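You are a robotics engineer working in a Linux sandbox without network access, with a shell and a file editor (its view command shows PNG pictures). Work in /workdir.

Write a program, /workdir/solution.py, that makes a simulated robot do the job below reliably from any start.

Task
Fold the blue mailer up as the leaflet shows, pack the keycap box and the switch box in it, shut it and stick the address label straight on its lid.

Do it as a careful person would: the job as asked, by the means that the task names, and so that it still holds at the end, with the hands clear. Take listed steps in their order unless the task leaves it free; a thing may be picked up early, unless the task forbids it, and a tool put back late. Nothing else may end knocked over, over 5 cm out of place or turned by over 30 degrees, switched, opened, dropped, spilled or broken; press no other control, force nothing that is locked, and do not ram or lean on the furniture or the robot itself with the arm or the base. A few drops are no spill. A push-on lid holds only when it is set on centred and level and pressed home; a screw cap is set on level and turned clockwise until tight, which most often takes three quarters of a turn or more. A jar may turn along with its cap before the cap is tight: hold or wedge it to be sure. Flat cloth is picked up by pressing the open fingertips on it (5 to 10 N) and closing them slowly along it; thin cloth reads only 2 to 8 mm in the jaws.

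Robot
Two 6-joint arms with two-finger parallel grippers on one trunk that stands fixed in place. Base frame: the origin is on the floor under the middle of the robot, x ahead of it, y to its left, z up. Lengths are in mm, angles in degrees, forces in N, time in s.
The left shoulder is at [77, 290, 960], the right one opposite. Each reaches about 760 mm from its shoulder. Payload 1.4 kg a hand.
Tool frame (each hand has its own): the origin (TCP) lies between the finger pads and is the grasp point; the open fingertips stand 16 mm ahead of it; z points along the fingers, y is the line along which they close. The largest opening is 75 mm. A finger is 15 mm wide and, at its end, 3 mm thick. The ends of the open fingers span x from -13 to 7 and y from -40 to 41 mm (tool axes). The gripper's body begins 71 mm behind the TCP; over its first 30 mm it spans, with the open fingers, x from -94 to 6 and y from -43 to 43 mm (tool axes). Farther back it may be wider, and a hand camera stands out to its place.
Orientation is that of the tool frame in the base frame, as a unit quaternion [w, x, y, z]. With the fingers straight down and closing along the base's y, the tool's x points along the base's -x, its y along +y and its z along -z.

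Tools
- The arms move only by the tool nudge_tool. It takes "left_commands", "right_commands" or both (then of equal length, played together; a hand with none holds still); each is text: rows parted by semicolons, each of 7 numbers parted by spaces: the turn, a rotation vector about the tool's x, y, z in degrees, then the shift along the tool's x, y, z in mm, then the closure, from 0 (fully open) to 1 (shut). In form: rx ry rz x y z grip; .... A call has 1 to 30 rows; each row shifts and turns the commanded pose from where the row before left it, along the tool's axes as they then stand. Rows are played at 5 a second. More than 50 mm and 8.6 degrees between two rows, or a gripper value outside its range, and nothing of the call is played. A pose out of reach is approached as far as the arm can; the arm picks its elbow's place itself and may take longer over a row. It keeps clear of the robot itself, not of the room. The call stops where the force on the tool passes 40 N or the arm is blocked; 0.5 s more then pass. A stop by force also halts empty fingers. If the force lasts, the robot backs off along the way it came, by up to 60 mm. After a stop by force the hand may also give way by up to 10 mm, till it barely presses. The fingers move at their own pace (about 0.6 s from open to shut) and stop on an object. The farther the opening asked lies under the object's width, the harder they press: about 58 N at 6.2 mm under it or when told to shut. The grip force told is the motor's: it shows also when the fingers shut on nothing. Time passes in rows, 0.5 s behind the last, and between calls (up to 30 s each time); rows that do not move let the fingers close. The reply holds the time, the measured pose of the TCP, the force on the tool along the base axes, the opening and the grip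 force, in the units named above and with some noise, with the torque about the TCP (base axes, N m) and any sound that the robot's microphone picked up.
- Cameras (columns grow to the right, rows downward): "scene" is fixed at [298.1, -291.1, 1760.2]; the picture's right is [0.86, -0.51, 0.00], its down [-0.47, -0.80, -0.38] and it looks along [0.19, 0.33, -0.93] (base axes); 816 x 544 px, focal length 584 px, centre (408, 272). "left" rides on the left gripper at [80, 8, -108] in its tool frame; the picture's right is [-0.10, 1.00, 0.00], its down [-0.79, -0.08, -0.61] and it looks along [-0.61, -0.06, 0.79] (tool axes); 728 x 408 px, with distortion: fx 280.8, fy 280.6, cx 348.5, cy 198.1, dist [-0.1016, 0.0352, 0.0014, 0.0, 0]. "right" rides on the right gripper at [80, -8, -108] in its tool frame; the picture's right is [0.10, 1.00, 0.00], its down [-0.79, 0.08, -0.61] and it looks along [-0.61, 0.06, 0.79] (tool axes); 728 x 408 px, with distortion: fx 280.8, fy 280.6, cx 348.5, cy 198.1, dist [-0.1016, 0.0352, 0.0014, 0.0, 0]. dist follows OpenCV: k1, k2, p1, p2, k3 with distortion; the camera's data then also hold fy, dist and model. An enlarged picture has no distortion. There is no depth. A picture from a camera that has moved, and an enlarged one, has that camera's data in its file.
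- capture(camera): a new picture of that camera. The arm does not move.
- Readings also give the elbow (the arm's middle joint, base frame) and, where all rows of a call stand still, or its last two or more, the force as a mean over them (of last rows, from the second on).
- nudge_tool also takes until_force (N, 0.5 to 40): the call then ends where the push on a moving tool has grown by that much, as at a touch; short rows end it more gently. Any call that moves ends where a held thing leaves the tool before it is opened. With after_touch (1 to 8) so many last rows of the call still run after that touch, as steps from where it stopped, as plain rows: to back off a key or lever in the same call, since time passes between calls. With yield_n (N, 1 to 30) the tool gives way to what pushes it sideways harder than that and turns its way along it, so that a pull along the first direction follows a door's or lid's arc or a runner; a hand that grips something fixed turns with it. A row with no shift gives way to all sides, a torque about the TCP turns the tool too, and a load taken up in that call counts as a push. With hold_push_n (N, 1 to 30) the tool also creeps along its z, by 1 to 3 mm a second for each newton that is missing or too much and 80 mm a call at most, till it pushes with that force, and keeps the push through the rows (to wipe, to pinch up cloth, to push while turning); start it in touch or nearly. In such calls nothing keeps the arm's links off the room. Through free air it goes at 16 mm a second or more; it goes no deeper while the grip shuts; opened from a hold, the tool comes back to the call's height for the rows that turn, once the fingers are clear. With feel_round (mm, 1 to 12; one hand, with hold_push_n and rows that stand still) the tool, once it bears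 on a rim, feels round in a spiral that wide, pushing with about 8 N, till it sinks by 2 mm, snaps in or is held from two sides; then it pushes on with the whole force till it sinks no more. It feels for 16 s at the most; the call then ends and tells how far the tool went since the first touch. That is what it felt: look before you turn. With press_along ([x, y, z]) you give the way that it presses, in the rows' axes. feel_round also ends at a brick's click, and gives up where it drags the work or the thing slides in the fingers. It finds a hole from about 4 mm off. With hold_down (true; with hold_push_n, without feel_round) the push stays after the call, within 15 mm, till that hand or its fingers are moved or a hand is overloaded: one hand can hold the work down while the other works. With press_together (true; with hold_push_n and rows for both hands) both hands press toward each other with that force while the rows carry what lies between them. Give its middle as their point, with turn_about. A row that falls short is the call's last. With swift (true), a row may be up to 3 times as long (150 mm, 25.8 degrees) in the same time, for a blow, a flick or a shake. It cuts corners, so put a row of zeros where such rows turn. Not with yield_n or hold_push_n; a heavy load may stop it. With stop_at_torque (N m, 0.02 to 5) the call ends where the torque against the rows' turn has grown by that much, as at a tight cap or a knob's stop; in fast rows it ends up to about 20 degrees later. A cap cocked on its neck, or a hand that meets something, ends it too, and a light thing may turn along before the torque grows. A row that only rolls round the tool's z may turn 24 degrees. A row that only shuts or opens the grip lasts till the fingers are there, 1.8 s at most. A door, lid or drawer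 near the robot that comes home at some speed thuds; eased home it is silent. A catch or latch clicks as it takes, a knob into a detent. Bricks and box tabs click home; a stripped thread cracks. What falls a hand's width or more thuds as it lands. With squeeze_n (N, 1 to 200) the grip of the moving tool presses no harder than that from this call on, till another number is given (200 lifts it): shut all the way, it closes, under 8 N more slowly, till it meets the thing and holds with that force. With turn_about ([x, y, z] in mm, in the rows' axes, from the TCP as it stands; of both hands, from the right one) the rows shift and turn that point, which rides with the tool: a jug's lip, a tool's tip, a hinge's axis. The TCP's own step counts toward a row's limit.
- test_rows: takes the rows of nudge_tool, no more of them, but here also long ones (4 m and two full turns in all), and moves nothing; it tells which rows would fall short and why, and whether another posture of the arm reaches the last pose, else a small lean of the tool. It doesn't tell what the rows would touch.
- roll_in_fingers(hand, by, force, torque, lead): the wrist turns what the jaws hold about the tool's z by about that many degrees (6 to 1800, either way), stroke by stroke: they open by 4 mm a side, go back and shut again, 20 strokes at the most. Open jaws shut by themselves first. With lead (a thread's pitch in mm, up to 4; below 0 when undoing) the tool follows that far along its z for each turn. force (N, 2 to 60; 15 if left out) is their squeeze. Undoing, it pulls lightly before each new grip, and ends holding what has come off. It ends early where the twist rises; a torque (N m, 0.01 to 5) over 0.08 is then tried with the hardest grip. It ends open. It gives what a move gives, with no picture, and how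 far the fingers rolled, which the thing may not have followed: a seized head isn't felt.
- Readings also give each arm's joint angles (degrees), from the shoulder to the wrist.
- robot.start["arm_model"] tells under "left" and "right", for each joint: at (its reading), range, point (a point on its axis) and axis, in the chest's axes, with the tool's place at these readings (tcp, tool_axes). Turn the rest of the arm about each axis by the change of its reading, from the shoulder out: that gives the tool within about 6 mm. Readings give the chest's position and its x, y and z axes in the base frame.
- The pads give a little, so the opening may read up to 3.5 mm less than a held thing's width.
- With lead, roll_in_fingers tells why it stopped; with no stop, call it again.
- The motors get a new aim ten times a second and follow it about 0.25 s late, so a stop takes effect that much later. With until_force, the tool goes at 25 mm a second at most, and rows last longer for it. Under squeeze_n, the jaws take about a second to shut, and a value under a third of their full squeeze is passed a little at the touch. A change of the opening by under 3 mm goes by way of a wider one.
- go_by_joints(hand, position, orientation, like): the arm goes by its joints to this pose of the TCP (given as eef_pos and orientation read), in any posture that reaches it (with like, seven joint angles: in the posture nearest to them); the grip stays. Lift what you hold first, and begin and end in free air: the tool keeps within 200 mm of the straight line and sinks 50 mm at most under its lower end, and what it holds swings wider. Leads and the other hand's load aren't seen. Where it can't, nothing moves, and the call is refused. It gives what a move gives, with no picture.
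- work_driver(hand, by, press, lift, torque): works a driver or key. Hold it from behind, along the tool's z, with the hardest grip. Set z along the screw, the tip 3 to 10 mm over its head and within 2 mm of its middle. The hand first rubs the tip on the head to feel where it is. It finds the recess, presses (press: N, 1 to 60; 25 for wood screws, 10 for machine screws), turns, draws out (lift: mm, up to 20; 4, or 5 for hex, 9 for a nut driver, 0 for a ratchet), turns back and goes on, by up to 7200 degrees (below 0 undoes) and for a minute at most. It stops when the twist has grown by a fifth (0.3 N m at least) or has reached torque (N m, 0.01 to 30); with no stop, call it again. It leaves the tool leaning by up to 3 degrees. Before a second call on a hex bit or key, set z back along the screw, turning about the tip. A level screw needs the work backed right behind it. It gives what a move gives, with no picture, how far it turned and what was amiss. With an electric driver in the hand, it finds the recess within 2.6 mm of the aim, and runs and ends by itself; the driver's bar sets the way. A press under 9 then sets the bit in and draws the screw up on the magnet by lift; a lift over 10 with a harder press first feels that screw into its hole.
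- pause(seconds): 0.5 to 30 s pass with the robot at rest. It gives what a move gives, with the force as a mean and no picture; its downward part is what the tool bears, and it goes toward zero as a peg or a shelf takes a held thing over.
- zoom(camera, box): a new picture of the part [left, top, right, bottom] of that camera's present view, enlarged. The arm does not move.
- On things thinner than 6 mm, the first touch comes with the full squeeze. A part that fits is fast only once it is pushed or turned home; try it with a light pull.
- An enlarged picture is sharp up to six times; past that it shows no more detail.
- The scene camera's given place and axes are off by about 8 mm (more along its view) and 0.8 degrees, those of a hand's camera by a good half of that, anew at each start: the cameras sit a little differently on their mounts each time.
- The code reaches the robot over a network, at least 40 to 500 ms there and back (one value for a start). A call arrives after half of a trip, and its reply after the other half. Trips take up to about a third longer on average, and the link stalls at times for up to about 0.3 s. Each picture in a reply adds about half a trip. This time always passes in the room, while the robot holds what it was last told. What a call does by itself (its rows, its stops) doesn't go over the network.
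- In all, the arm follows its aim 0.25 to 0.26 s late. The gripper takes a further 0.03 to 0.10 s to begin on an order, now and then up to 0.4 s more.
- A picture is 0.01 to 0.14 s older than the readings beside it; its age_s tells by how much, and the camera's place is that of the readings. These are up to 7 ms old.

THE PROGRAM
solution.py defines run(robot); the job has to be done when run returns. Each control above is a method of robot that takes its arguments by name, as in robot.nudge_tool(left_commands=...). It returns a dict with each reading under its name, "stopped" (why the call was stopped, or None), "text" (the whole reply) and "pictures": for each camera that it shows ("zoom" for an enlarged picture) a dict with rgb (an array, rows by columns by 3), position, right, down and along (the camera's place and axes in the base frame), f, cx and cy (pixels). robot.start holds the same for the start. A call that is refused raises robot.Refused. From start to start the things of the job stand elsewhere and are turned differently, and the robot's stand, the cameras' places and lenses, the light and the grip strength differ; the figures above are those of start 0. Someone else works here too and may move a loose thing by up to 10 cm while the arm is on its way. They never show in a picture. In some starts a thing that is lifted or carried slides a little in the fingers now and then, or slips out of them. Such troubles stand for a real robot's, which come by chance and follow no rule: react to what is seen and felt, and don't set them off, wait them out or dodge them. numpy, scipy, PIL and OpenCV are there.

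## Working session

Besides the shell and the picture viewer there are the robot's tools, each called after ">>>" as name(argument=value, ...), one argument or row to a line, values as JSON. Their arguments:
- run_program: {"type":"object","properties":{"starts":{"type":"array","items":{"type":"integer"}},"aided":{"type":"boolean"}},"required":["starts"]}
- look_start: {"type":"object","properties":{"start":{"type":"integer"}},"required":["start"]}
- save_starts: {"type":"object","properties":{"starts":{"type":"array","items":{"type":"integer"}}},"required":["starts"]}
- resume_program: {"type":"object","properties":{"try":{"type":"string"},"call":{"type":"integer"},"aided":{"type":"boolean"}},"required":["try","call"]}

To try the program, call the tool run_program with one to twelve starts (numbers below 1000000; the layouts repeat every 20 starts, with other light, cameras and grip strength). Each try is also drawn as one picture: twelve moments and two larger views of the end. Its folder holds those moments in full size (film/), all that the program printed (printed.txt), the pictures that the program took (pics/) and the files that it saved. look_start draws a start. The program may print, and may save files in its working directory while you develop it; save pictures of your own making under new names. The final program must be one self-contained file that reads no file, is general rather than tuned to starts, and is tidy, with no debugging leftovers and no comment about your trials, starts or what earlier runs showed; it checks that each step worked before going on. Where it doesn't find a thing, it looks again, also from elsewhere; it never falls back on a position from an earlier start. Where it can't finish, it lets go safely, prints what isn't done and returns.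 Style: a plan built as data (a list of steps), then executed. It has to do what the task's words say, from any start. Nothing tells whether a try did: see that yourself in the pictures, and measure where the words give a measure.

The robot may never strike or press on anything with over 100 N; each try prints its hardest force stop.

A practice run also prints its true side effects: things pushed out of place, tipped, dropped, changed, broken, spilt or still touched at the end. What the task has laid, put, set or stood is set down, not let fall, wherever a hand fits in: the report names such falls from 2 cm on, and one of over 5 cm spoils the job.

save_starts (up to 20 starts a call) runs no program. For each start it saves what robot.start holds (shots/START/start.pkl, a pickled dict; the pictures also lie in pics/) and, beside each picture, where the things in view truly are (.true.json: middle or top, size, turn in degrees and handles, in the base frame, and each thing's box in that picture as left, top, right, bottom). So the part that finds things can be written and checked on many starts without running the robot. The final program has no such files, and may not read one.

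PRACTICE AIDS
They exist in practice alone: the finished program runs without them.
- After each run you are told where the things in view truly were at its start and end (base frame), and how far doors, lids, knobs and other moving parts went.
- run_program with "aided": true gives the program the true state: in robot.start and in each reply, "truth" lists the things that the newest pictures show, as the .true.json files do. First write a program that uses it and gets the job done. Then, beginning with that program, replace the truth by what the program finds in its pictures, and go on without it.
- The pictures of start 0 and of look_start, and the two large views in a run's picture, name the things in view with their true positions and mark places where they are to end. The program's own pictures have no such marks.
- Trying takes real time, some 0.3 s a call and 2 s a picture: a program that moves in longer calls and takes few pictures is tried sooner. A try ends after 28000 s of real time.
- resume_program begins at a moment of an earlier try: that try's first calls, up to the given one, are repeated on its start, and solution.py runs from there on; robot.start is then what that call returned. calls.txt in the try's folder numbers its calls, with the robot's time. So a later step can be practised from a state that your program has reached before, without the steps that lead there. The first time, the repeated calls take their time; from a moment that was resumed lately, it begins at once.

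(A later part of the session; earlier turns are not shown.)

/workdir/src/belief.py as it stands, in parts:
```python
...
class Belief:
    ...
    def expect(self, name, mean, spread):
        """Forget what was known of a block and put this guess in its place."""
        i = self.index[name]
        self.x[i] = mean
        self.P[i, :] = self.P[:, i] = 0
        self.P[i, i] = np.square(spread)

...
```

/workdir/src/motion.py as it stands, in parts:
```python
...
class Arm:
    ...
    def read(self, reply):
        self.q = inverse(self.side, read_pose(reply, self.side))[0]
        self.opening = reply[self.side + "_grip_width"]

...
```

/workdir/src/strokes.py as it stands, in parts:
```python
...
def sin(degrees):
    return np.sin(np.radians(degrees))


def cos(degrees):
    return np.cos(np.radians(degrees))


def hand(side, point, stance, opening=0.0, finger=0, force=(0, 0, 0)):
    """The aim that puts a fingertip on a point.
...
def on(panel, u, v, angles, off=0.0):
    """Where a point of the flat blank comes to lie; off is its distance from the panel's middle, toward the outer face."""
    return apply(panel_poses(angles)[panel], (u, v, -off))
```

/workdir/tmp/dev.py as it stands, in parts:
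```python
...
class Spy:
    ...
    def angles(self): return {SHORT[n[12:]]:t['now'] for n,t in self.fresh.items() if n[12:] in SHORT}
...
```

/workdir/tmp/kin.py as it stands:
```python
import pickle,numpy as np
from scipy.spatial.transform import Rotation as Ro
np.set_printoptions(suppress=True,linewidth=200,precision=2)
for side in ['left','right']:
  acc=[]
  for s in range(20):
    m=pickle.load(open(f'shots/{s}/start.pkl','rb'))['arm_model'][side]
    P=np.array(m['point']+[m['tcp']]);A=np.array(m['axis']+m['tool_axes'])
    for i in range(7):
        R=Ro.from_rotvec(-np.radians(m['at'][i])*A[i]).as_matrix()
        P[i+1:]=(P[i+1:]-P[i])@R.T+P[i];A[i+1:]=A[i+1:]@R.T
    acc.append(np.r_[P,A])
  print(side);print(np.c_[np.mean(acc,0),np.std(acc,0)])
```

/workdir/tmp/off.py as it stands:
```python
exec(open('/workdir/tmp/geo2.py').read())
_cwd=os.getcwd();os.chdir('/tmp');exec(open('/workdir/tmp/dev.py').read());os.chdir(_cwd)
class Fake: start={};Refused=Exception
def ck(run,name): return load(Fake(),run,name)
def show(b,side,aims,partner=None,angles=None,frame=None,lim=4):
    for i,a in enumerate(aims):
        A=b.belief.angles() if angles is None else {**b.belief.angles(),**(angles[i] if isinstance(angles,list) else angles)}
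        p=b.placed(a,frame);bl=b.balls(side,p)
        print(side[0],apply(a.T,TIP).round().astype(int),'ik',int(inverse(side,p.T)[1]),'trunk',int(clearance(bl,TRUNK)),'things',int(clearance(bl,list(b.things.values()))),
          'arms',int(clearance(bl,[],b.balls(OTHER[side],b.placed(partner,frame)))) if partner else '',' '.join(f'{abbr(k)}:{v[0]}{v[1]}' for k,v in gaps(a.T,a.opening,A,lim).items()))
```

```bash
cd /workdir && cat > tmp/g1.py <<'E'
exec(open('/workdir/tmp/off.py').read())
b=ck('047_start10','b');B=b.belief
for k,v in dict(front=75,back=78,tuck=20).items(): B.expect(k,v,1)
H=hand(L,(25,0,1.5),(90,-5,36));show(b,L,[H])
print('back ear')
es=[0,45,90,120,140]
for st in(lambda e:(0,42,15+e/14),):
  show(b,R,[hand(R,on('right back ear',110,50.5+20,{**B.angles(),'right back ear':e},4),st(e)) for e in es],H,[{'right back ear':e} for e in es],lim=8)
print('front ear');B.expect('right back ear',80,1)
for st in(lambda e:(0,35,20-e/14),):
  show(b,R,[hand(R,on('right front ear',110,-50.5-20,{**B.angles(),'right front ear':e},4),st(e)) for e in es],H,[{'right front ear':e} for e in es],lim=8)
print('nip');B.expect('right front ear',80,1)
show(b,R,[hand(R,(x,-28,1.5),(0,-t,0),w,-1) for x,t,w in((129,-3,75),(137,35,55),(137,50,0))],None,lim=8)
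print('lift')
show(b,R,[hand(R,(80+57*cos(o),-28,8+57*sin(o)),(0,-t,0)) for o,t in((0,0),(0,30),(45,30),(90,10),(90,20),(90,30))],H,lim=8)
print('crack')
show(b,R,[hand(R,(80+r*cos(o),-15,r*sin(o)),(0,90-o,15),w,1) for o,r,w in((35,55,45),(45,50,45),(90,35,45),(90,15,20))],H,lim=8)
E
python3 tmp/g1.py
```

```text
l [-25   0   2] ik 46 trunk 142 things 140 arms  floor:-2.1f-1d10 table:-0.4f-1d10
back ear
r [110  59  19] ik 58 trunk 140 things -16 arms 115 RBE:-4.1f1d28
r [103  34  24] ik 53 trunk 111 things -9 arms 102 RBE:-2.0f1d10
r [81 22 26] ik 50 trunk 94 things 2 arms 79 RBE:-0.4f1d10 RW:3.2body
r [64 25 26] ik 51 trunk 93 things 3 arms 61 RBE:0.4f1d10 RW:-4.9f1d76
r [54 31 25] ik 52 trunk 97 things 5 arms 51 RBE:-0.6f1d10 RW:-7.6body
front ear
r [110 -60  18] ik 33 trunk 14 things 50 arms 109 RFE:-4.1f1d28
r [103 -36  25] ik 42 trunk 43 things 25 arms 97 RFE:-2.8f1d10
r [ 81 -24  28] ik 50 trunk 61 things 26 arms 73 RFE:0.2f1d10 RW:2.4f1d68
r [ 64 -26  27] ik 55 trunk 62 things 28 arms 57 RFE:-1.6f1d10 RW:1.6f-1d68
r [ 54 -32  26] ik 56 trunk 59 things 35 arms 48 RFE:-1.7f1d10 RW:1.9f-1d68
nip
r [166 -28   0] ik 52 trunk 83 things -1 arms  RW:2.5f1d76 RO:-0.0f1d10 RT:6.9f1d10 RI:4.7f-1d10 table:-1.1f-1d10
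r [160 -28  17] ik 4 trunk 84 things 19 arms  back:-3.1f1d76 lid:-2.0body RFE:-5.4f1d76 RBE:-5.4f1d76 RW:-4.6body RO:-0.6f1d10 RT:-0.0f1d10 RI:3.8f1d10 table:1.8f1d10
r [137 -28   2] ik -35 trunk 65 things 50 arms  front:6.8stalk back:-10.8body lid:-5.6body RFE:-5.3f1d60 RBE:-5.4f1d76 RW:-5.2body RO:-1.1f1d10 RT:-0.3f-1d10 RI:4.9f-1d10 table:1.4f1d10
lift
r [137 -28   8] ik 45 trunk 83 things 14 arms 70 RW:0.1body RO:6.6f1d10 RT:6.6f-1d10 RI:6.6f-1d10
r [137 -28   8] ik 7 trunk 84 things 40 arms -18 back:-3.6body lid:-4.9body RFE:-0.0f1d76 RBE:-0.2f1d68 RW:-4.6body RO:4.1f1d10 RT:5.6f-1d10
r [120 -28  48] ik -3 trunk 84 things 66 arms -17 lid:-0.4f1d68 RW:-0.4f1d68
r [ 80 -28  65] ik 15 trunk 88 things 92 arms 9 lid:0.4f1d68 RW:0.5f-1d68
r [ 80 -28  65] ik -1 trunk 87 things 101 arms -25 lid:0.2f1d68 RFE:7.8f-1d10 RW:0.7f-1d68
r [ 80 -28  65] ik -27 trunk 73 things 98 arms -47 lid:-0.0f1d68 RFE:7.2f-1d10 RW:1.9f-1d68
crack
r [112 -15  50] ik 38 trunk 67 things -3 arms 79 
r [ 99 -15  51] ik 43 trunk 67 things 9 arms 64 
r [ 58 -15  35] ik 47 trunk 67 things 77 arms -8 lid:1.7f1d68 RFE:-2.3f-1d28 RW:1.8f-1d68
r [ 70 -15  15] ik 53 trunk 67 things 69 arms 5 lid:1.4f1d68 RFE:-5.8f-1d46 RBE:6.5f-1d28 RW:1.6f-1d68
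```

```bash
cd /workdir && ls && ls tmp src && wc -l src/*.py && cat mk last && cat src/kin.py src/model.py
```

```text
__pycache__
last
mk
pics
runs
shots
solution.py
src
start0
tmp
src:
ORDER
belief.py
find.py
job.py
kin.py
model.py
motion.py
room.py
strokes.py
vision.py

tmp:
a.png
a10.py
a11.py
a2.py
a3.py
a4.py
a5.py
a6.py
a7.py
a8.py
a9.py
b.png
cal.pkl
dev.py
e1.py
e10.py
e11.py
e12.py
e13.py
e14.py
e15.py
e16.py
e17.py
e18.py
e19.py
e2.py
e20.py
e21.py
e3.py
e4.py
e5.py
e6.py
e7.py
e8.py
e9.py
g1.py
g2.py
geo.py
geo2.py
kin.py
lib.py
m0.png
m1.png
m2.png
m3.png
m4.png
mont.py
off.py
p1.py
rect.png
rect.py
t.py
  124 src/belief.py
   48 src/find.py
   45 src/job.py
  110 src/kin.py
   67 src/model.py
  201 src/motion.py
   84 src/room.py
   29 src/strokes.py
  133 src/vision.py
  841 total
#!/bin/bash
cd /workdir; (for f in $(cat src/ORDER); do cat src/$f; done; cat tmp/dev.py "$@") > solution.py; python3 -m py_compile solution.py; date
#!/bin/bash
# show log of newest run, montage of pics whose number >= $1 into tmp/a.png
cd /workdir; d=$(ls -d runs/* | tail -1); echo $d; date; cat $d/log.txt | cut -c1-220
fs=$(ls $d/pics/*.png 2>/dev/null | grep -v "/000_" | tail -${1:-12}); [ -z "$fs" ] && fs=$d/film.png
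python3 tmp/mont.py tmp/a.png ${2:-4} ${3:-400} $fs
import numpy as np
import cv2
from scipy.optimize import least_squares
from scipy.spatial.distance import cdist
from scipy.spatial.transform import Rotation

# ---------------------------------------------------------------- poses

def unit(v):
    v = np.asarray(v, float)
    return v / np.linalg.norm(v)


def rot(rotvec_deg):
    return cv2.Rodrigues(np.radians(np.asarray(rotvec_deg, float)))[0]


def rotvec(R):
    return np.degrees(Rotation.from_matrix(R).as_rotvec())


def pose(R=np.eye(3), p=(0, 0, 0)):
    T = np.eye(4)
    T[:3, :3], T[:3, 3] = R, p
    return T


def inv(T):
    return pose(T[:3, :3].T, -T[:3, :3].T @ T[:3, 3])


def apply(T, points):
    return np.asarray(points, float) @ T[:3, :3].T + T[:3, 3]


def hinge(point, axis, degrees):
    """The turn about a line, as a pose."""
    R = rot(np.asarray(axis, float) * degrees)
    return pose(R, np.asarray(point, float) - R @ point)


def blend(A, B, s):
    turn = rot(s * rotvec(A[:3, :3].T @ B[:3, :3]))
    return pose(A[:3, :3] @ turn, (1 - s) * A[:3, 3] + s * B[:3, 3])


def wrap(degrees, period=360.0):
    return (degrees + period / 2) % period - period / 2


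# ---------------------------------------------------------------- arm kinematics

SIGN = {"left": 1, "right": -1}
OTHER = {"left": "right", "right": "left"}
JOINT_RANGE = np.array([[-148, 173], [-88, 118], [2, 175], [-88, 88], [2, 178], [-118, 118]], float)
CHEST_Z = 960.0


def chain(side):
    """Joint points, joint axes and the tool pose with all six joints at zero."""
    s = SIGN[side]
    points = np.array([[60, 300, 0], [80, 300, 0], [80, 300, 264], [20, 300, 509], [20, 300, 583], [20, 300, 583]], float)
    axes = np.array([[0, 0, -s], [0, 1, 0], [0, 1, 0], [0, 1, 0], [-s, 0, 0], [0, 1, 0]], float)
    tool = pose(np.array([[1, 0, 0], [0, 0, s], [0, -s, 0]], float).T, (64, 133.7 * s, 583 + CHEST_Z))
    return points * (1, s, 1) + (0, 0, CHEST_Z), axes, tool


CHAIN = {side: chain(side) for side in SIGN}


def forward(side, q):
    """The tool pose, the joint points and the joint axes at joint angles q."""
    points, axes, tool = CHAIN[side]
    T, at, along = np.eye(4), [], []
    for point, axis, angle in zip(points, axes, q):
        at.append(apply(T, point))
        along.append(T[:3, :3] @ axis)
        T = T @ hinge(point, axis, angle)
    return T @ tool, np.array(at), np.array(along)


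def inverse(side, T):
    """Joint angles for a tool pose, and the least room to a joint's limit in degrees (below 0: out of reach)."""
    s = SIGN[side]
    x, z = T[:3, 0], T[:3, 2]
    wrist = T[:3, 3] - 44 * x - 166.3 * z - (60, 300 * s, CHEST_Z)
    bearing = np.arctan2(wrist[1], wrist[0])
    out = np.array([np.cos(bearing), np.sin(bearing), 0])
    across = np.array([-out[1], out[0], 0])
    pitch = np.arctan2(z @ out, z[2]) % (2 * np.pi)
    r, h = wrist @ out - 20 - 74 * np.sin(pitch), wrist[2] - 74 * np.cos(pitch)
    upper, fore, kink = 264.0, np.hypot(60, 245), np.arctan2(60, 245)
    cosine = (r * r + h * h - upper ** 2 - fore ** 2) / (2 * upper * fore)
    bend = np.arccos(np.clip(cosine, -1, 1))
    shoulder = np.arctan2(r, h) - np.arctan2(fore * np.sin(bend), upper + fore * np.cos(bend))
    x0 = out * np.cos(pitch) - np.array([0, 0, np.sin(pitch)])
    roll = np.arctan2(np.cross(x0, x) @ z, x0 @ x)
    q = np.degrees([-s * bearing, shoulder, bend + kink, pitch - shoulder - bend - kink,
                    np.arccos(np.clip(-s * (z @ across), -1, 1)), -s * roll])
    stretch = np.degrees(bend) - 12 if cosine < 1 else -12 - 100 * (cosine - 1)
    return q, min(stretch, (q - JOINT_RANGE[:, 0]).min(), (JOINT_RANGE[:, 1] - q).min())


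def read_pose(reply, side):
    w, x, y, z = reply[side + "_orientation"]
    return pose(Rotation.from_quat([x, y, z, w]).as_matrix(), reply[side + "_eef_pos"])


def read_joints(reply, side):
    return np.delete(np.array(reply[side + "_joint angles"], float), 2)


# ---------------------------------------------------------------- the mailer's cut
# Mailer frame: origin in the middle of the floor panel, x to the right, y to the back, z up.

CARD = 2.9


def both_halves(right_half):
    return right_half + [(-x, y) for x, y in right_half[::-1]]


def make_panels():
    """name: (parent, hinge point, hinge axis, outline), all as in the flat blank."""
    notch = [(10.5 * np.sin(a), -107.1 + 10.5 * np.cos(a)) for a in np.radians([12, 38, 64, 90])]
    corner = [(43.2 + 21 * np.cos(a), 233.7 + 21 * np.sin(a)) for a in np.radians([0, 22.5, 45, 67.5, 90])]
    panels = {
        "floor": (None, None, None, both_halves([(80.25, -50.5), (80.25, 50.5)])),
        "front": ("floor", (0, -50.5, 0), (-1, 0, 0), both_halves(notch + [(76.85, -107.1), (76.85, -50.5)])),
        "back": ("floor", (0, 50.5, 0), (1, 0, 0), both_halves([(76.85, 50.5), (76.85, 107.3)])),
        "lid": ("back", (0, 107.3, 0), (1, 0, 0), both_halves([(69.3, 107.3), (69.3, 204.7)])),
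        "tuck": ("lid", (0, 204.7, 0), (1, 0, 0), both_halves([(64.2, 204.7)] + corner)),
    }
    ear = [(76.85, 53.4), (118.6, 53.4), (122.6, 57.5), (122.6, 88.6), (97.5, 103.2), (76.85, 104.4)]
    sided = {
        "front ear": ("front", 76.85, [(x, -y) for x, y in ear[::-1]]),
        "back ear": ("back", 76.85, ear),
        "wing": ("lid", 69.1, [(69.1, 109.5), (76.8, 110.6), (82.4, 113.1), (91.5, 119.2), (100, 127.5),
                               (110.3, 140.5), (116, 150.4), (116, 180.9), (69.1, 197.8)]),
        "outer": ("floor", 80.25, [(80.25, -50.5), (85, -51.9), (137.3, -51.9), (137.3, 51.9), (85, 51.9), (80.25, 50.5)]),
        "top": ("outer", 137.3, [(137.3, -47.7), (144.05, -47.7), (144.05, 47.7), (137.3, 47.7)]),
        "inner": ("top", 144.05, [(144.05, -47.7), (197.9, -44.5), (197.9, -10.3), (200.9, -7.7),
                                  (200.9, 7.7), (197.9, 10.3), (197.9, 44.5), (144.05, 47.7)]),
    }
    for side, s in (("left", -1), ("right", 1)):
        for name, (parent, x, outline) in sided.items():
            parent = f"{side} {parent}" if parent in sided else parent
            panels[f"{side} {name}"] = (parent, (s * x, 0, 0), (0, -s, 0), [(s * u, v) for u, v in outline[::s]])
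    return panels


PANELS = make_panels()
SLOTS = [[(s * x, y) for x, y in [(71, -10.8), (71, 10.8), (75.8, 10.8), (75.8, -10.8)][::s]] for s in (-1, 1)]


def panel_poses(angles):
    """For each panel, the pose that takes its flat points to their folded place."""
    poses = {}
    for name, (parent, point, axis, _) in PANELS.items():
        poses[name] = poses[parent] @ hinge(point, axis, angles.get(name, 0.0)) if parent else np.eye(4)
    return poses


def edge_samples(outlines, step=5.0):
    """Points on the upper and lower edges of anticlockwise outlines, and the edges' directions."""
    points, tangents = [], []
    for outline in outlines:
        for a, b in zip(np.array(outline), np.roll(outline, -1, axis=0)):
            count = max(1, round(np.linalg.norm(b - a) / step))
            for s in (np.arange(count) + 0.5) / count:
                for z in (-CARD / 2, CARD / 2):
                    points.append([*(a + s * (b - a)), z])
                    tangents.append([*unit(b - a), 0])
    return np.array(points), np.array(tangents)


EDGES = {name: edge_samples([panel[3]]) for name, panel in PANELS.items()}
```

```bash
cd /workdir && cat src/vision.py src/find.py src/belief.py
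```

```text
# ---------------------------------------------------------------- pictures

class View:
    """A picture with its lens; points are given in the camera's own frame."""

    def __init__(self, picture):
        self.rgb = np.asarray(picture["rgb"], np.float32)
        self.told = pose(Rotation.from_matrix(np.c_[picture["right"], picture["down"], picture["along"]]).as_matrix(),
                         picture["position"])
        self.focal = np.array([picture["f"], picture.get("fy", picture["f"])])
        self.centre = np.array([picture["cx"], picture["cy"]]) - 0.5
        self.dist = np.asarray(picture.get("dist", np.zeros(5)), float)
        self.size = np.array(self.rgb.shape[1::-1])

    def project(self, points):
        points = np.asarray(points, float)
        xy = np.clip(points[..., :2] / np.maximum(points[..., 2:], 1.0), -3, 3)
        x, y = xy[..., 0], xy[..., 1]
        k1, k2, p1, p2, k3 = self.dist
        r2 = np.minimum(x * x + y * y, 3.5)
        radial = 1 + r2 * (k1 + r2 * (k2 + r2 * k3))
        bent = np.stack([x * radial + 2 * p1 * x * y + p2 * (r2 + 2 * x * x),
                         y * radial + 2 * p2 * x * y + p1 * (r2 + 2 * y * y)], -1)
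        return bent * self.focal + self.centre

    def holds(self, pixels, margin=2):
        return ((pixels > margin) & (pixels < self.size - 1 - margin)).all(-1)

    def sample(self, pixels, image=None):
        pixels = pixels.astype(np.float32)
        return cv2.remap(self.rgb if image is None else image, pixels[..., 0], pixels[..., 1], cv2.INTER_LINEAR)


def chroma(rgb):
    """Logarithms of blue over red and of blue over green."""
    logs = np.log(rgb + 4.0)
    return logs[..., 2] - logs[..., 0], logs[..., 2] - logs[..., 1]


def is_blue(rgb):
    over_red, over_green = chroma(rgb)
    return (over_red > 0.42) & (over_green > 0.17)


def is_wood(rgb):
    over_red, over_green = chroma(rgb)
    return (over_red < -0.2) & (over_red > -1.1) & (over_green < -0.13)


def outline_points(view, T, angles, parts):
    """The model's edge samples that lie on its silhouette: panels' indices, pixels and outward normals."""
    poses = {name: T @ P for name, P in panel_poses(angles).items()}
    mask = np.zeros(view.size[::-1], np.uint8)
    pixels = {name: view.project(apply(poses[name], EDGES[name][0])) for name in PANELS}
    for ring in pixels.values():
        for face in (ring[::2], ring[1::2], (ring[::2] + ring[1::2]) / 2):
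            cv2.fillPoly(mask, [np.round(face * 8).astype(np.int32)], 255, shift=3)
    chosen, places, normals = {}, [], []
    for name in parts:
        points, tangents = EDGES[name]
        here = pixels[name]
        along = view.project(apply(poses[name], points + tangents)) - here
        normal = along[:, ::-1] * (1, -1) / np.maximum(np.linalg.norm(along, axis=1, keepdims=True), 1e-6)
        ahead, behind = (view.sample(here[:, None] + normal[:, None] * np.array([[2.0], [3.5], [5.0]]) * s, mask).max(1) > 60
                         for s in (1, -1))
        normal[ahead] *= -1
        twin = here.reshape(-1, 2, 2)[:, ::-1].reshape(-1, 2)
        keep = (ahead != behind) & (((here - twin) * normal).sum(1) >= 0) & view.holds(here)
        chosen[name] = np.flatnonzero(keep)
        places.append(here[keep])
        normals.append(normal[keep])
    return chosen, np.concatenate(places), np.concatenate(normals)


def find_edges(view, pixels, normals, reach):
    """How far along each normal the nearest step from blue card to the table lies; nan where there is none."""
    steps = np.arange(-reach - 4, reach + 4.1, 0.5)
    line = view.sample(pixels[:, None] + steps[:, None] * normals[:, None])
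    blue, wood, red = is_blue(line), is_wood(line), line[..., 0]
    count = len(steps) - 16
    part = lambda values, shift: values[:, 8 + shift:8 + shift + count]
    slope = lambda shift: part(red, shift + 2) - part(red, shift - 2)
    low, mid, high = slope(-1), slope(0), slope(1)
    good = ((part(blue, -8) | part(blue, -5)) & (part(wood, 8) | part(wood, 5)) & (mid >= low) & (mid > high)
            & (mid > 0.3 * (part(red, 7) - part(red, -7))) & (mid > 8))
    shifts = steps[8:8 + count] + 0.25 * (high - low) / np.maximum(2 * mid - low - high, 1e-3)
    best = np.where(good, np.abs(shifts), np.inf).argmin(1)
    rows = np.arange(len(pixels))
    return np.where(good[rows, best], shifts[rows, best], np.nan)


def fit_outline(views, model, sigma, parts=tuple(PANELS), reaches=(40, 25, 14, 8, 4, 3), start=None):
    """Fit parameters with zero-mean priors of spread sigma, so that the model's silhouette meets the pictures'.

    model(x) gives the mailer's pose in each camera and the creases' angles.
    Returns x, its covariance, and for each panel how many of its silhouette points fit and how many there are.
    """
    sigma = np.asarray(sigma, float)
    x = np.zeros(len(sigma)) if start is None else np.array(start, float)
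    for reach in reaches:
        cameras, angles = model(x)
        marks = []
        for view, T in zip(views, cameras):
            chosen, pixels, normals = outline_points(view, T, angles, parts)
            shifts = find_edges(view, pixels, normals, reach) if len(pixels) else np.zeros(0)
            marks.append((chosen, pixels + shifts[:, None] * normals, normals))

        def misses(x):
            cameras, angles = model(x)
            poses, out = panel_poses(angles), []
            for view, T, (chosen, targets, normals) in zip(views, cameras, marks):
                points = np.concatenate([apply(T @ poses[name], EDGES[name][0][i]) for name, i in chosen.items()])
                out.append(((view.project(points) - targets) * normals).sum(1))
            return np.nan_to_num(np.concatenate(out), nan=1e3)

        miss = misses(x)
        J = np.stack([(misses(x + 0.01 * e) - miss) / 0.01 for e in np.eye(len(x))], 1)
        dx = np.zeros(len(x))
        for scale in np.array([1, 0.6, 0.4, 0.3, 0.25, 0.25]) * reach:
            weight = 1 / (1 + ((miss + J @ dx) / scale) ** 2) ** 2 / (2 * scale) ** 2
            H = J.T @ (J * weight[:, None]) + np.diag(sigma ** -2)
            dx = -np.linalg.solve(H, J.T @ (weight * miss) + x / sigma ** 2)
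        x = x + dx
    fits = np.abs(misses(x)) < 1.5
    owner = np.array([name for chosen, _, _ in marks for name, i in chosen.items() for _ in i], str)
    return x, np.linalg.inv(H), {name: (int(fits[owner == name].sum()), int((owner == name).sum())) for name in parts}


def twist(x):
    """A small pose from a shift and a rotation vector."""
    return pose(rot(x[3:6]), x[:3])


def plan_view(view, camera, z, centre, half, cell):
    """The picture redrawn on the level plane z: the image (rows along x, columns along y) and its points."""
    x, y = np.meshgrid(*(np.arange(c - h, c + h, cell) for c, h in zip(centre, half)), indexing="ij")
    points = np.stack([x, y, np.full_like(x, z)], -1)
    local = apply(inv(camera), points)
    pixels = view.project(local)
    pixels[local[..., 2] < 0.45 * np.linalg.norm(local, axis=-1)] = -10
    return view.sample(pixels), points


def find_blank(view, camera):
    """Search the table for the flat blank: its x, y and yaw, and how well it matches (1 is perfect)."""
    cell, size = 5.0, 59
    image, points = plan_view(view, camera, TABLE_Z + CARD, (420.0, 0.0), (600, 620), cell)
    evidence = is_blue(image).astype(np.float32) - is_wood(image)
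    best = (-1, None)
    for yaw in range(-180, 180, 3):
        shape = np.zeros((2 * size + 1, 2 * size + 1), np.float32)
        for panel in PANELS.values():
            outline = np.array(panel[3]) @ rot((0, 0, yaw))[:2, :2].T / cell + size
            cv2.fillPoly(shape, [np.round(outline[:, ::-1]).astype(np.int32)], 1.0)
        shape = 2 * shape - cv2.dilate(shape, np.ones((7, 7)))
        match = cv2.matchTemplate(evidence, shape / np.abs(shape).sum(), cv2.TM_CCORR)
        row, column = np.unravel_index(match.argmax(), match.shape)
        best = max(best, (match.max(), (*points[row + size, column + size, :2], yaw)))
    return np.array(best[1]), best[0]


def find_fingertip(view, near, up):
    """The pixel of a dark fingertip's apex in front of blue card, near a guess; None if it isn't plain."""
    scale = view.focal[0] / 150
    across = np.array([-up[1], up[0]])
    along, aside = np.arange(-22, 14, 0.1), np.arange(-18, 18, 0.1)
    pixels = near + scale * (along[:, None, None] * up + aside[None, :, None] * across)
    patch = cv2.GaussianBlur(view.sample(pixels), (0, 0), 1.5)
    blueness = patch[..., 2] - patch[..., 0]
    finger = chroma(patch)[0] < 0.62 * np.median(chroma(patch[-100:])[0])
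    _, blobs = cv2.connectedComponents(cv2.morphologyEx(finger.astype(np.uint8), cv2.MORPH_OPEN, np.ones((7, 7))))
    roots = blobs[0][blobs[0] > 0]
    if not len(roots) or np.median(blueness[-100:]) < 15:
        return None
    rows, columns = np.nonzero(blobs == np.bincount(roots).argmax())
    end = rows > rows.max() - 15
    if rows.max() > len(along) - 10 or np.ptp(columns[end]) > 50:
        return None
    return pixels[rows.max(), int(round(columns[end].mean()))]


# ---------------------------------------------------------------- what is known of the robot and the mailer

TABLE_Z = 740.0
CREASES = [name for name in PANELS if name != "floor"]
LINK_MASSES = (1.2, 0.9, 0.45, 0.4, 0.6)


def gravity_torque(side, q):
    T, at, along = forward(side, q)
    places = np.array([(at[1] + at[2]) / 2, (at[2] + at[3]) / 2, (at[3] + at[4]) / 2, at[4], apply(T, (-44, 0, -90))])
    weights = np.outer(LINK_MASSES, (0, 0, -9.81e-3))
    return np.array([0.0] + [np.cross(places[j - 1:] - at[j], weights[j - 1:]).sum(0) @ along[j] for j in range(1, 6)])


class Belief:
    """A Kalman filter over the errors of the arms and cameras, the mailer's place and its creases' angles."""

    def __init__(self):
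        blocks = {"scene": ([0] * 6, [9, 9, 12, 0.8, 0.8, 0.8]), "mailer": ([0] * 3, [30, 30, 6])}
        blocks.update({name: ([0], [0.05]) for name in CREASES + ["tipped"]})
        for side in SIGN:
            blocks[side + " offset"] = ([0] * 6, [1.2, 1.2, 1.2, 2, 2, 2])
            blocks[side + " sag"] = ([0, 0.05, 0.25, 0.2, 0, 0], [0.01, 0.1, 0.2, 0.5, 0.5, 0.01])
            blocks[side + " base"] = ([0] * 6, [5, 5, 4, 0.4, 0.4, 0.1])
            blocks[side + " mount"] = ([0] * 6, [4, 4, 6, 0.4, 0.4, 0.4])
        ends = np.cumsum([len(mean) for mean, _ in blocks.values()])
        self.index = {name: np.arange(end - len(blocks[name][0]), end) for name, end in zip(blocks, ends)}
        self.x = np.concatenate([mean for mean, _ in blocks.values()]).astype(float)
        self.P = np.diag(np.concatenate([spread for _, spread in blocks.values()]) ** 2)

    def get(self, name, x=None):
        return (self.x if x is None else x)[self.index[name]]

    def expect(self, name, mean, spread):
        """Forget what was known of a block and put this guess in its place."""
        i = self.index[name]
        self.x[i] = mean
        self.P[i, :] = self.P[:, i] = 0
        self.P[i, i] = np.square(spread)

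    def loosen(self, name, spread):
        i = self.index[name]
        self.P[i, i] += np.square(spread)

    def spread(self, name):
        return np.sqrt(self.P[self.index[name], self.index[name]])

    def frame(self, x=None):
        """The pose of the mailer's floor when it lies on the table."""
        px, py, yaw = self.get("mailer", x)
        return pose(rot((0, 0, yaw)), (px, py, TABLE_Z + CARD / 2))

    def mailer(self, x=None):
        """The pose of the floor, which may be tipped up about its back edge."""
        return self.frame(x) @ hinge(*PANELS["back"][1:3], -self.get("tipped", x)[0])

    def angles(self, x=None):
        return {name: self.get(name, x)[0] for name in CREASES}

    def base(self, side, x=None):
        foot = pose(p=CHAIN[side][0][0])
        return foot @ twist(self.get(side + " base", x)) @ inv(foot)

    def bend(self, side, torque, x=None):
        return self.get(side + " offset", x) + self.get(side + " sag", x) * torque

    def tool(self, side, q, x=None, torque=None):
        """The true tool pose at the joint readings q."""
        torque = gravity_torque(side, q) if torque is None else torque
        return self.base(side, x) @ forward(side, q + self.bend(side, torque, x))[0]

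    def joints(self, side, T):
        """The joint readings at which the tool truly is at T."""
        q = inverse(side, inv(self.base(side)) @ T)[0]
        return q - self.bend(side, gravity_torque(side, q))

    def camera(self, name, view, q=None):
        """A function from the state to the true pose of the camera that took a picture."""
        if name == "scene":
            return lambda x=None: view.told @ twist(self.get("scene", x))
        mount, torque = inv(forward(name, q)[0]) @ view.told, gravity_torque(name, q)
        return lambda x=None: self.tool(name, q, x, torque) @ mount @ twist(self.get(name + " mount", x))

    def jacobian(self, measure):
        here = measure(self.x)
        return np.stack([(measure(self.x + 0.01 * e) - here) / 0.01 for e in np.eye(len(self.x))], 1)

    def observe(self, miss, noise):
        """Take in that miss(state) is zero but for noise."""
        H = self.jacobian(miss)
        gain = self.P @ H.T @ np.linalg.inv(H @ self.P @ H.T + np.eye(len(H)) * noise ** 2)
        self.x = self.x - gain @ miss(self.x)
        self.P = self.P - gain @ H @ self.P

    def see_mailer(self, name, view, q=None, parts=tuple(PANELS), least=25):
        """Fit the mailer to a picture and take the fit in if enough of its outline was found."""
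        camera = self.camera(name, view, q)
        T = inv(camera()) @ self.mailer()
        creases = np.concatenate([self.index[crease] for crease in CREASES])

        def measure(x):
            D = inv(T) @ inv(camera(x)) @ self.mailer(x)
            return np.r_[D[:3, 3], rotvec(D[:3, :3]), (x - self.x)[creases]]

        H = self.jacobian(measure)
        play = [0.2] * 3 + [0.1] * 3 if name == "scene" else [0.6] * 3 + [0.2] * 3
        S = H @ self.P @ H.T + np.diag(np.square(play + [0.02] * len(CREASES)))
        L = np.linalg.cholesky(S)

        def model(u):
            y = L @ u
            return [T @ twist(y)], dict(zip(CREASES, self.x[creases] + y[6:]))

        doubt = 2.5 * np.sqrt(np.diag(S)).max() * view.focal[0] / np.linalg.norm(T[:3, 3])
        reaches = [reach for reach in (60, 45, 32, 22, 14, 8) if reach < 1.5 * doubt] + [5, 3]
        u, cov, score = fit_outline([view], model, np.ones(len(S)), parts, reaches)
        if sum(found for found, _ in score.values()) >= least:
            gain = self.P @ H.T @ np.linalg.inv(S)
            self.x = self.x + gain @ L @ u
            self.P = self.P - gain @ (S - L @ cov @ L.T) @ gain.T
            self.P = (self.P + self.P.T) / 2
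        return score
```

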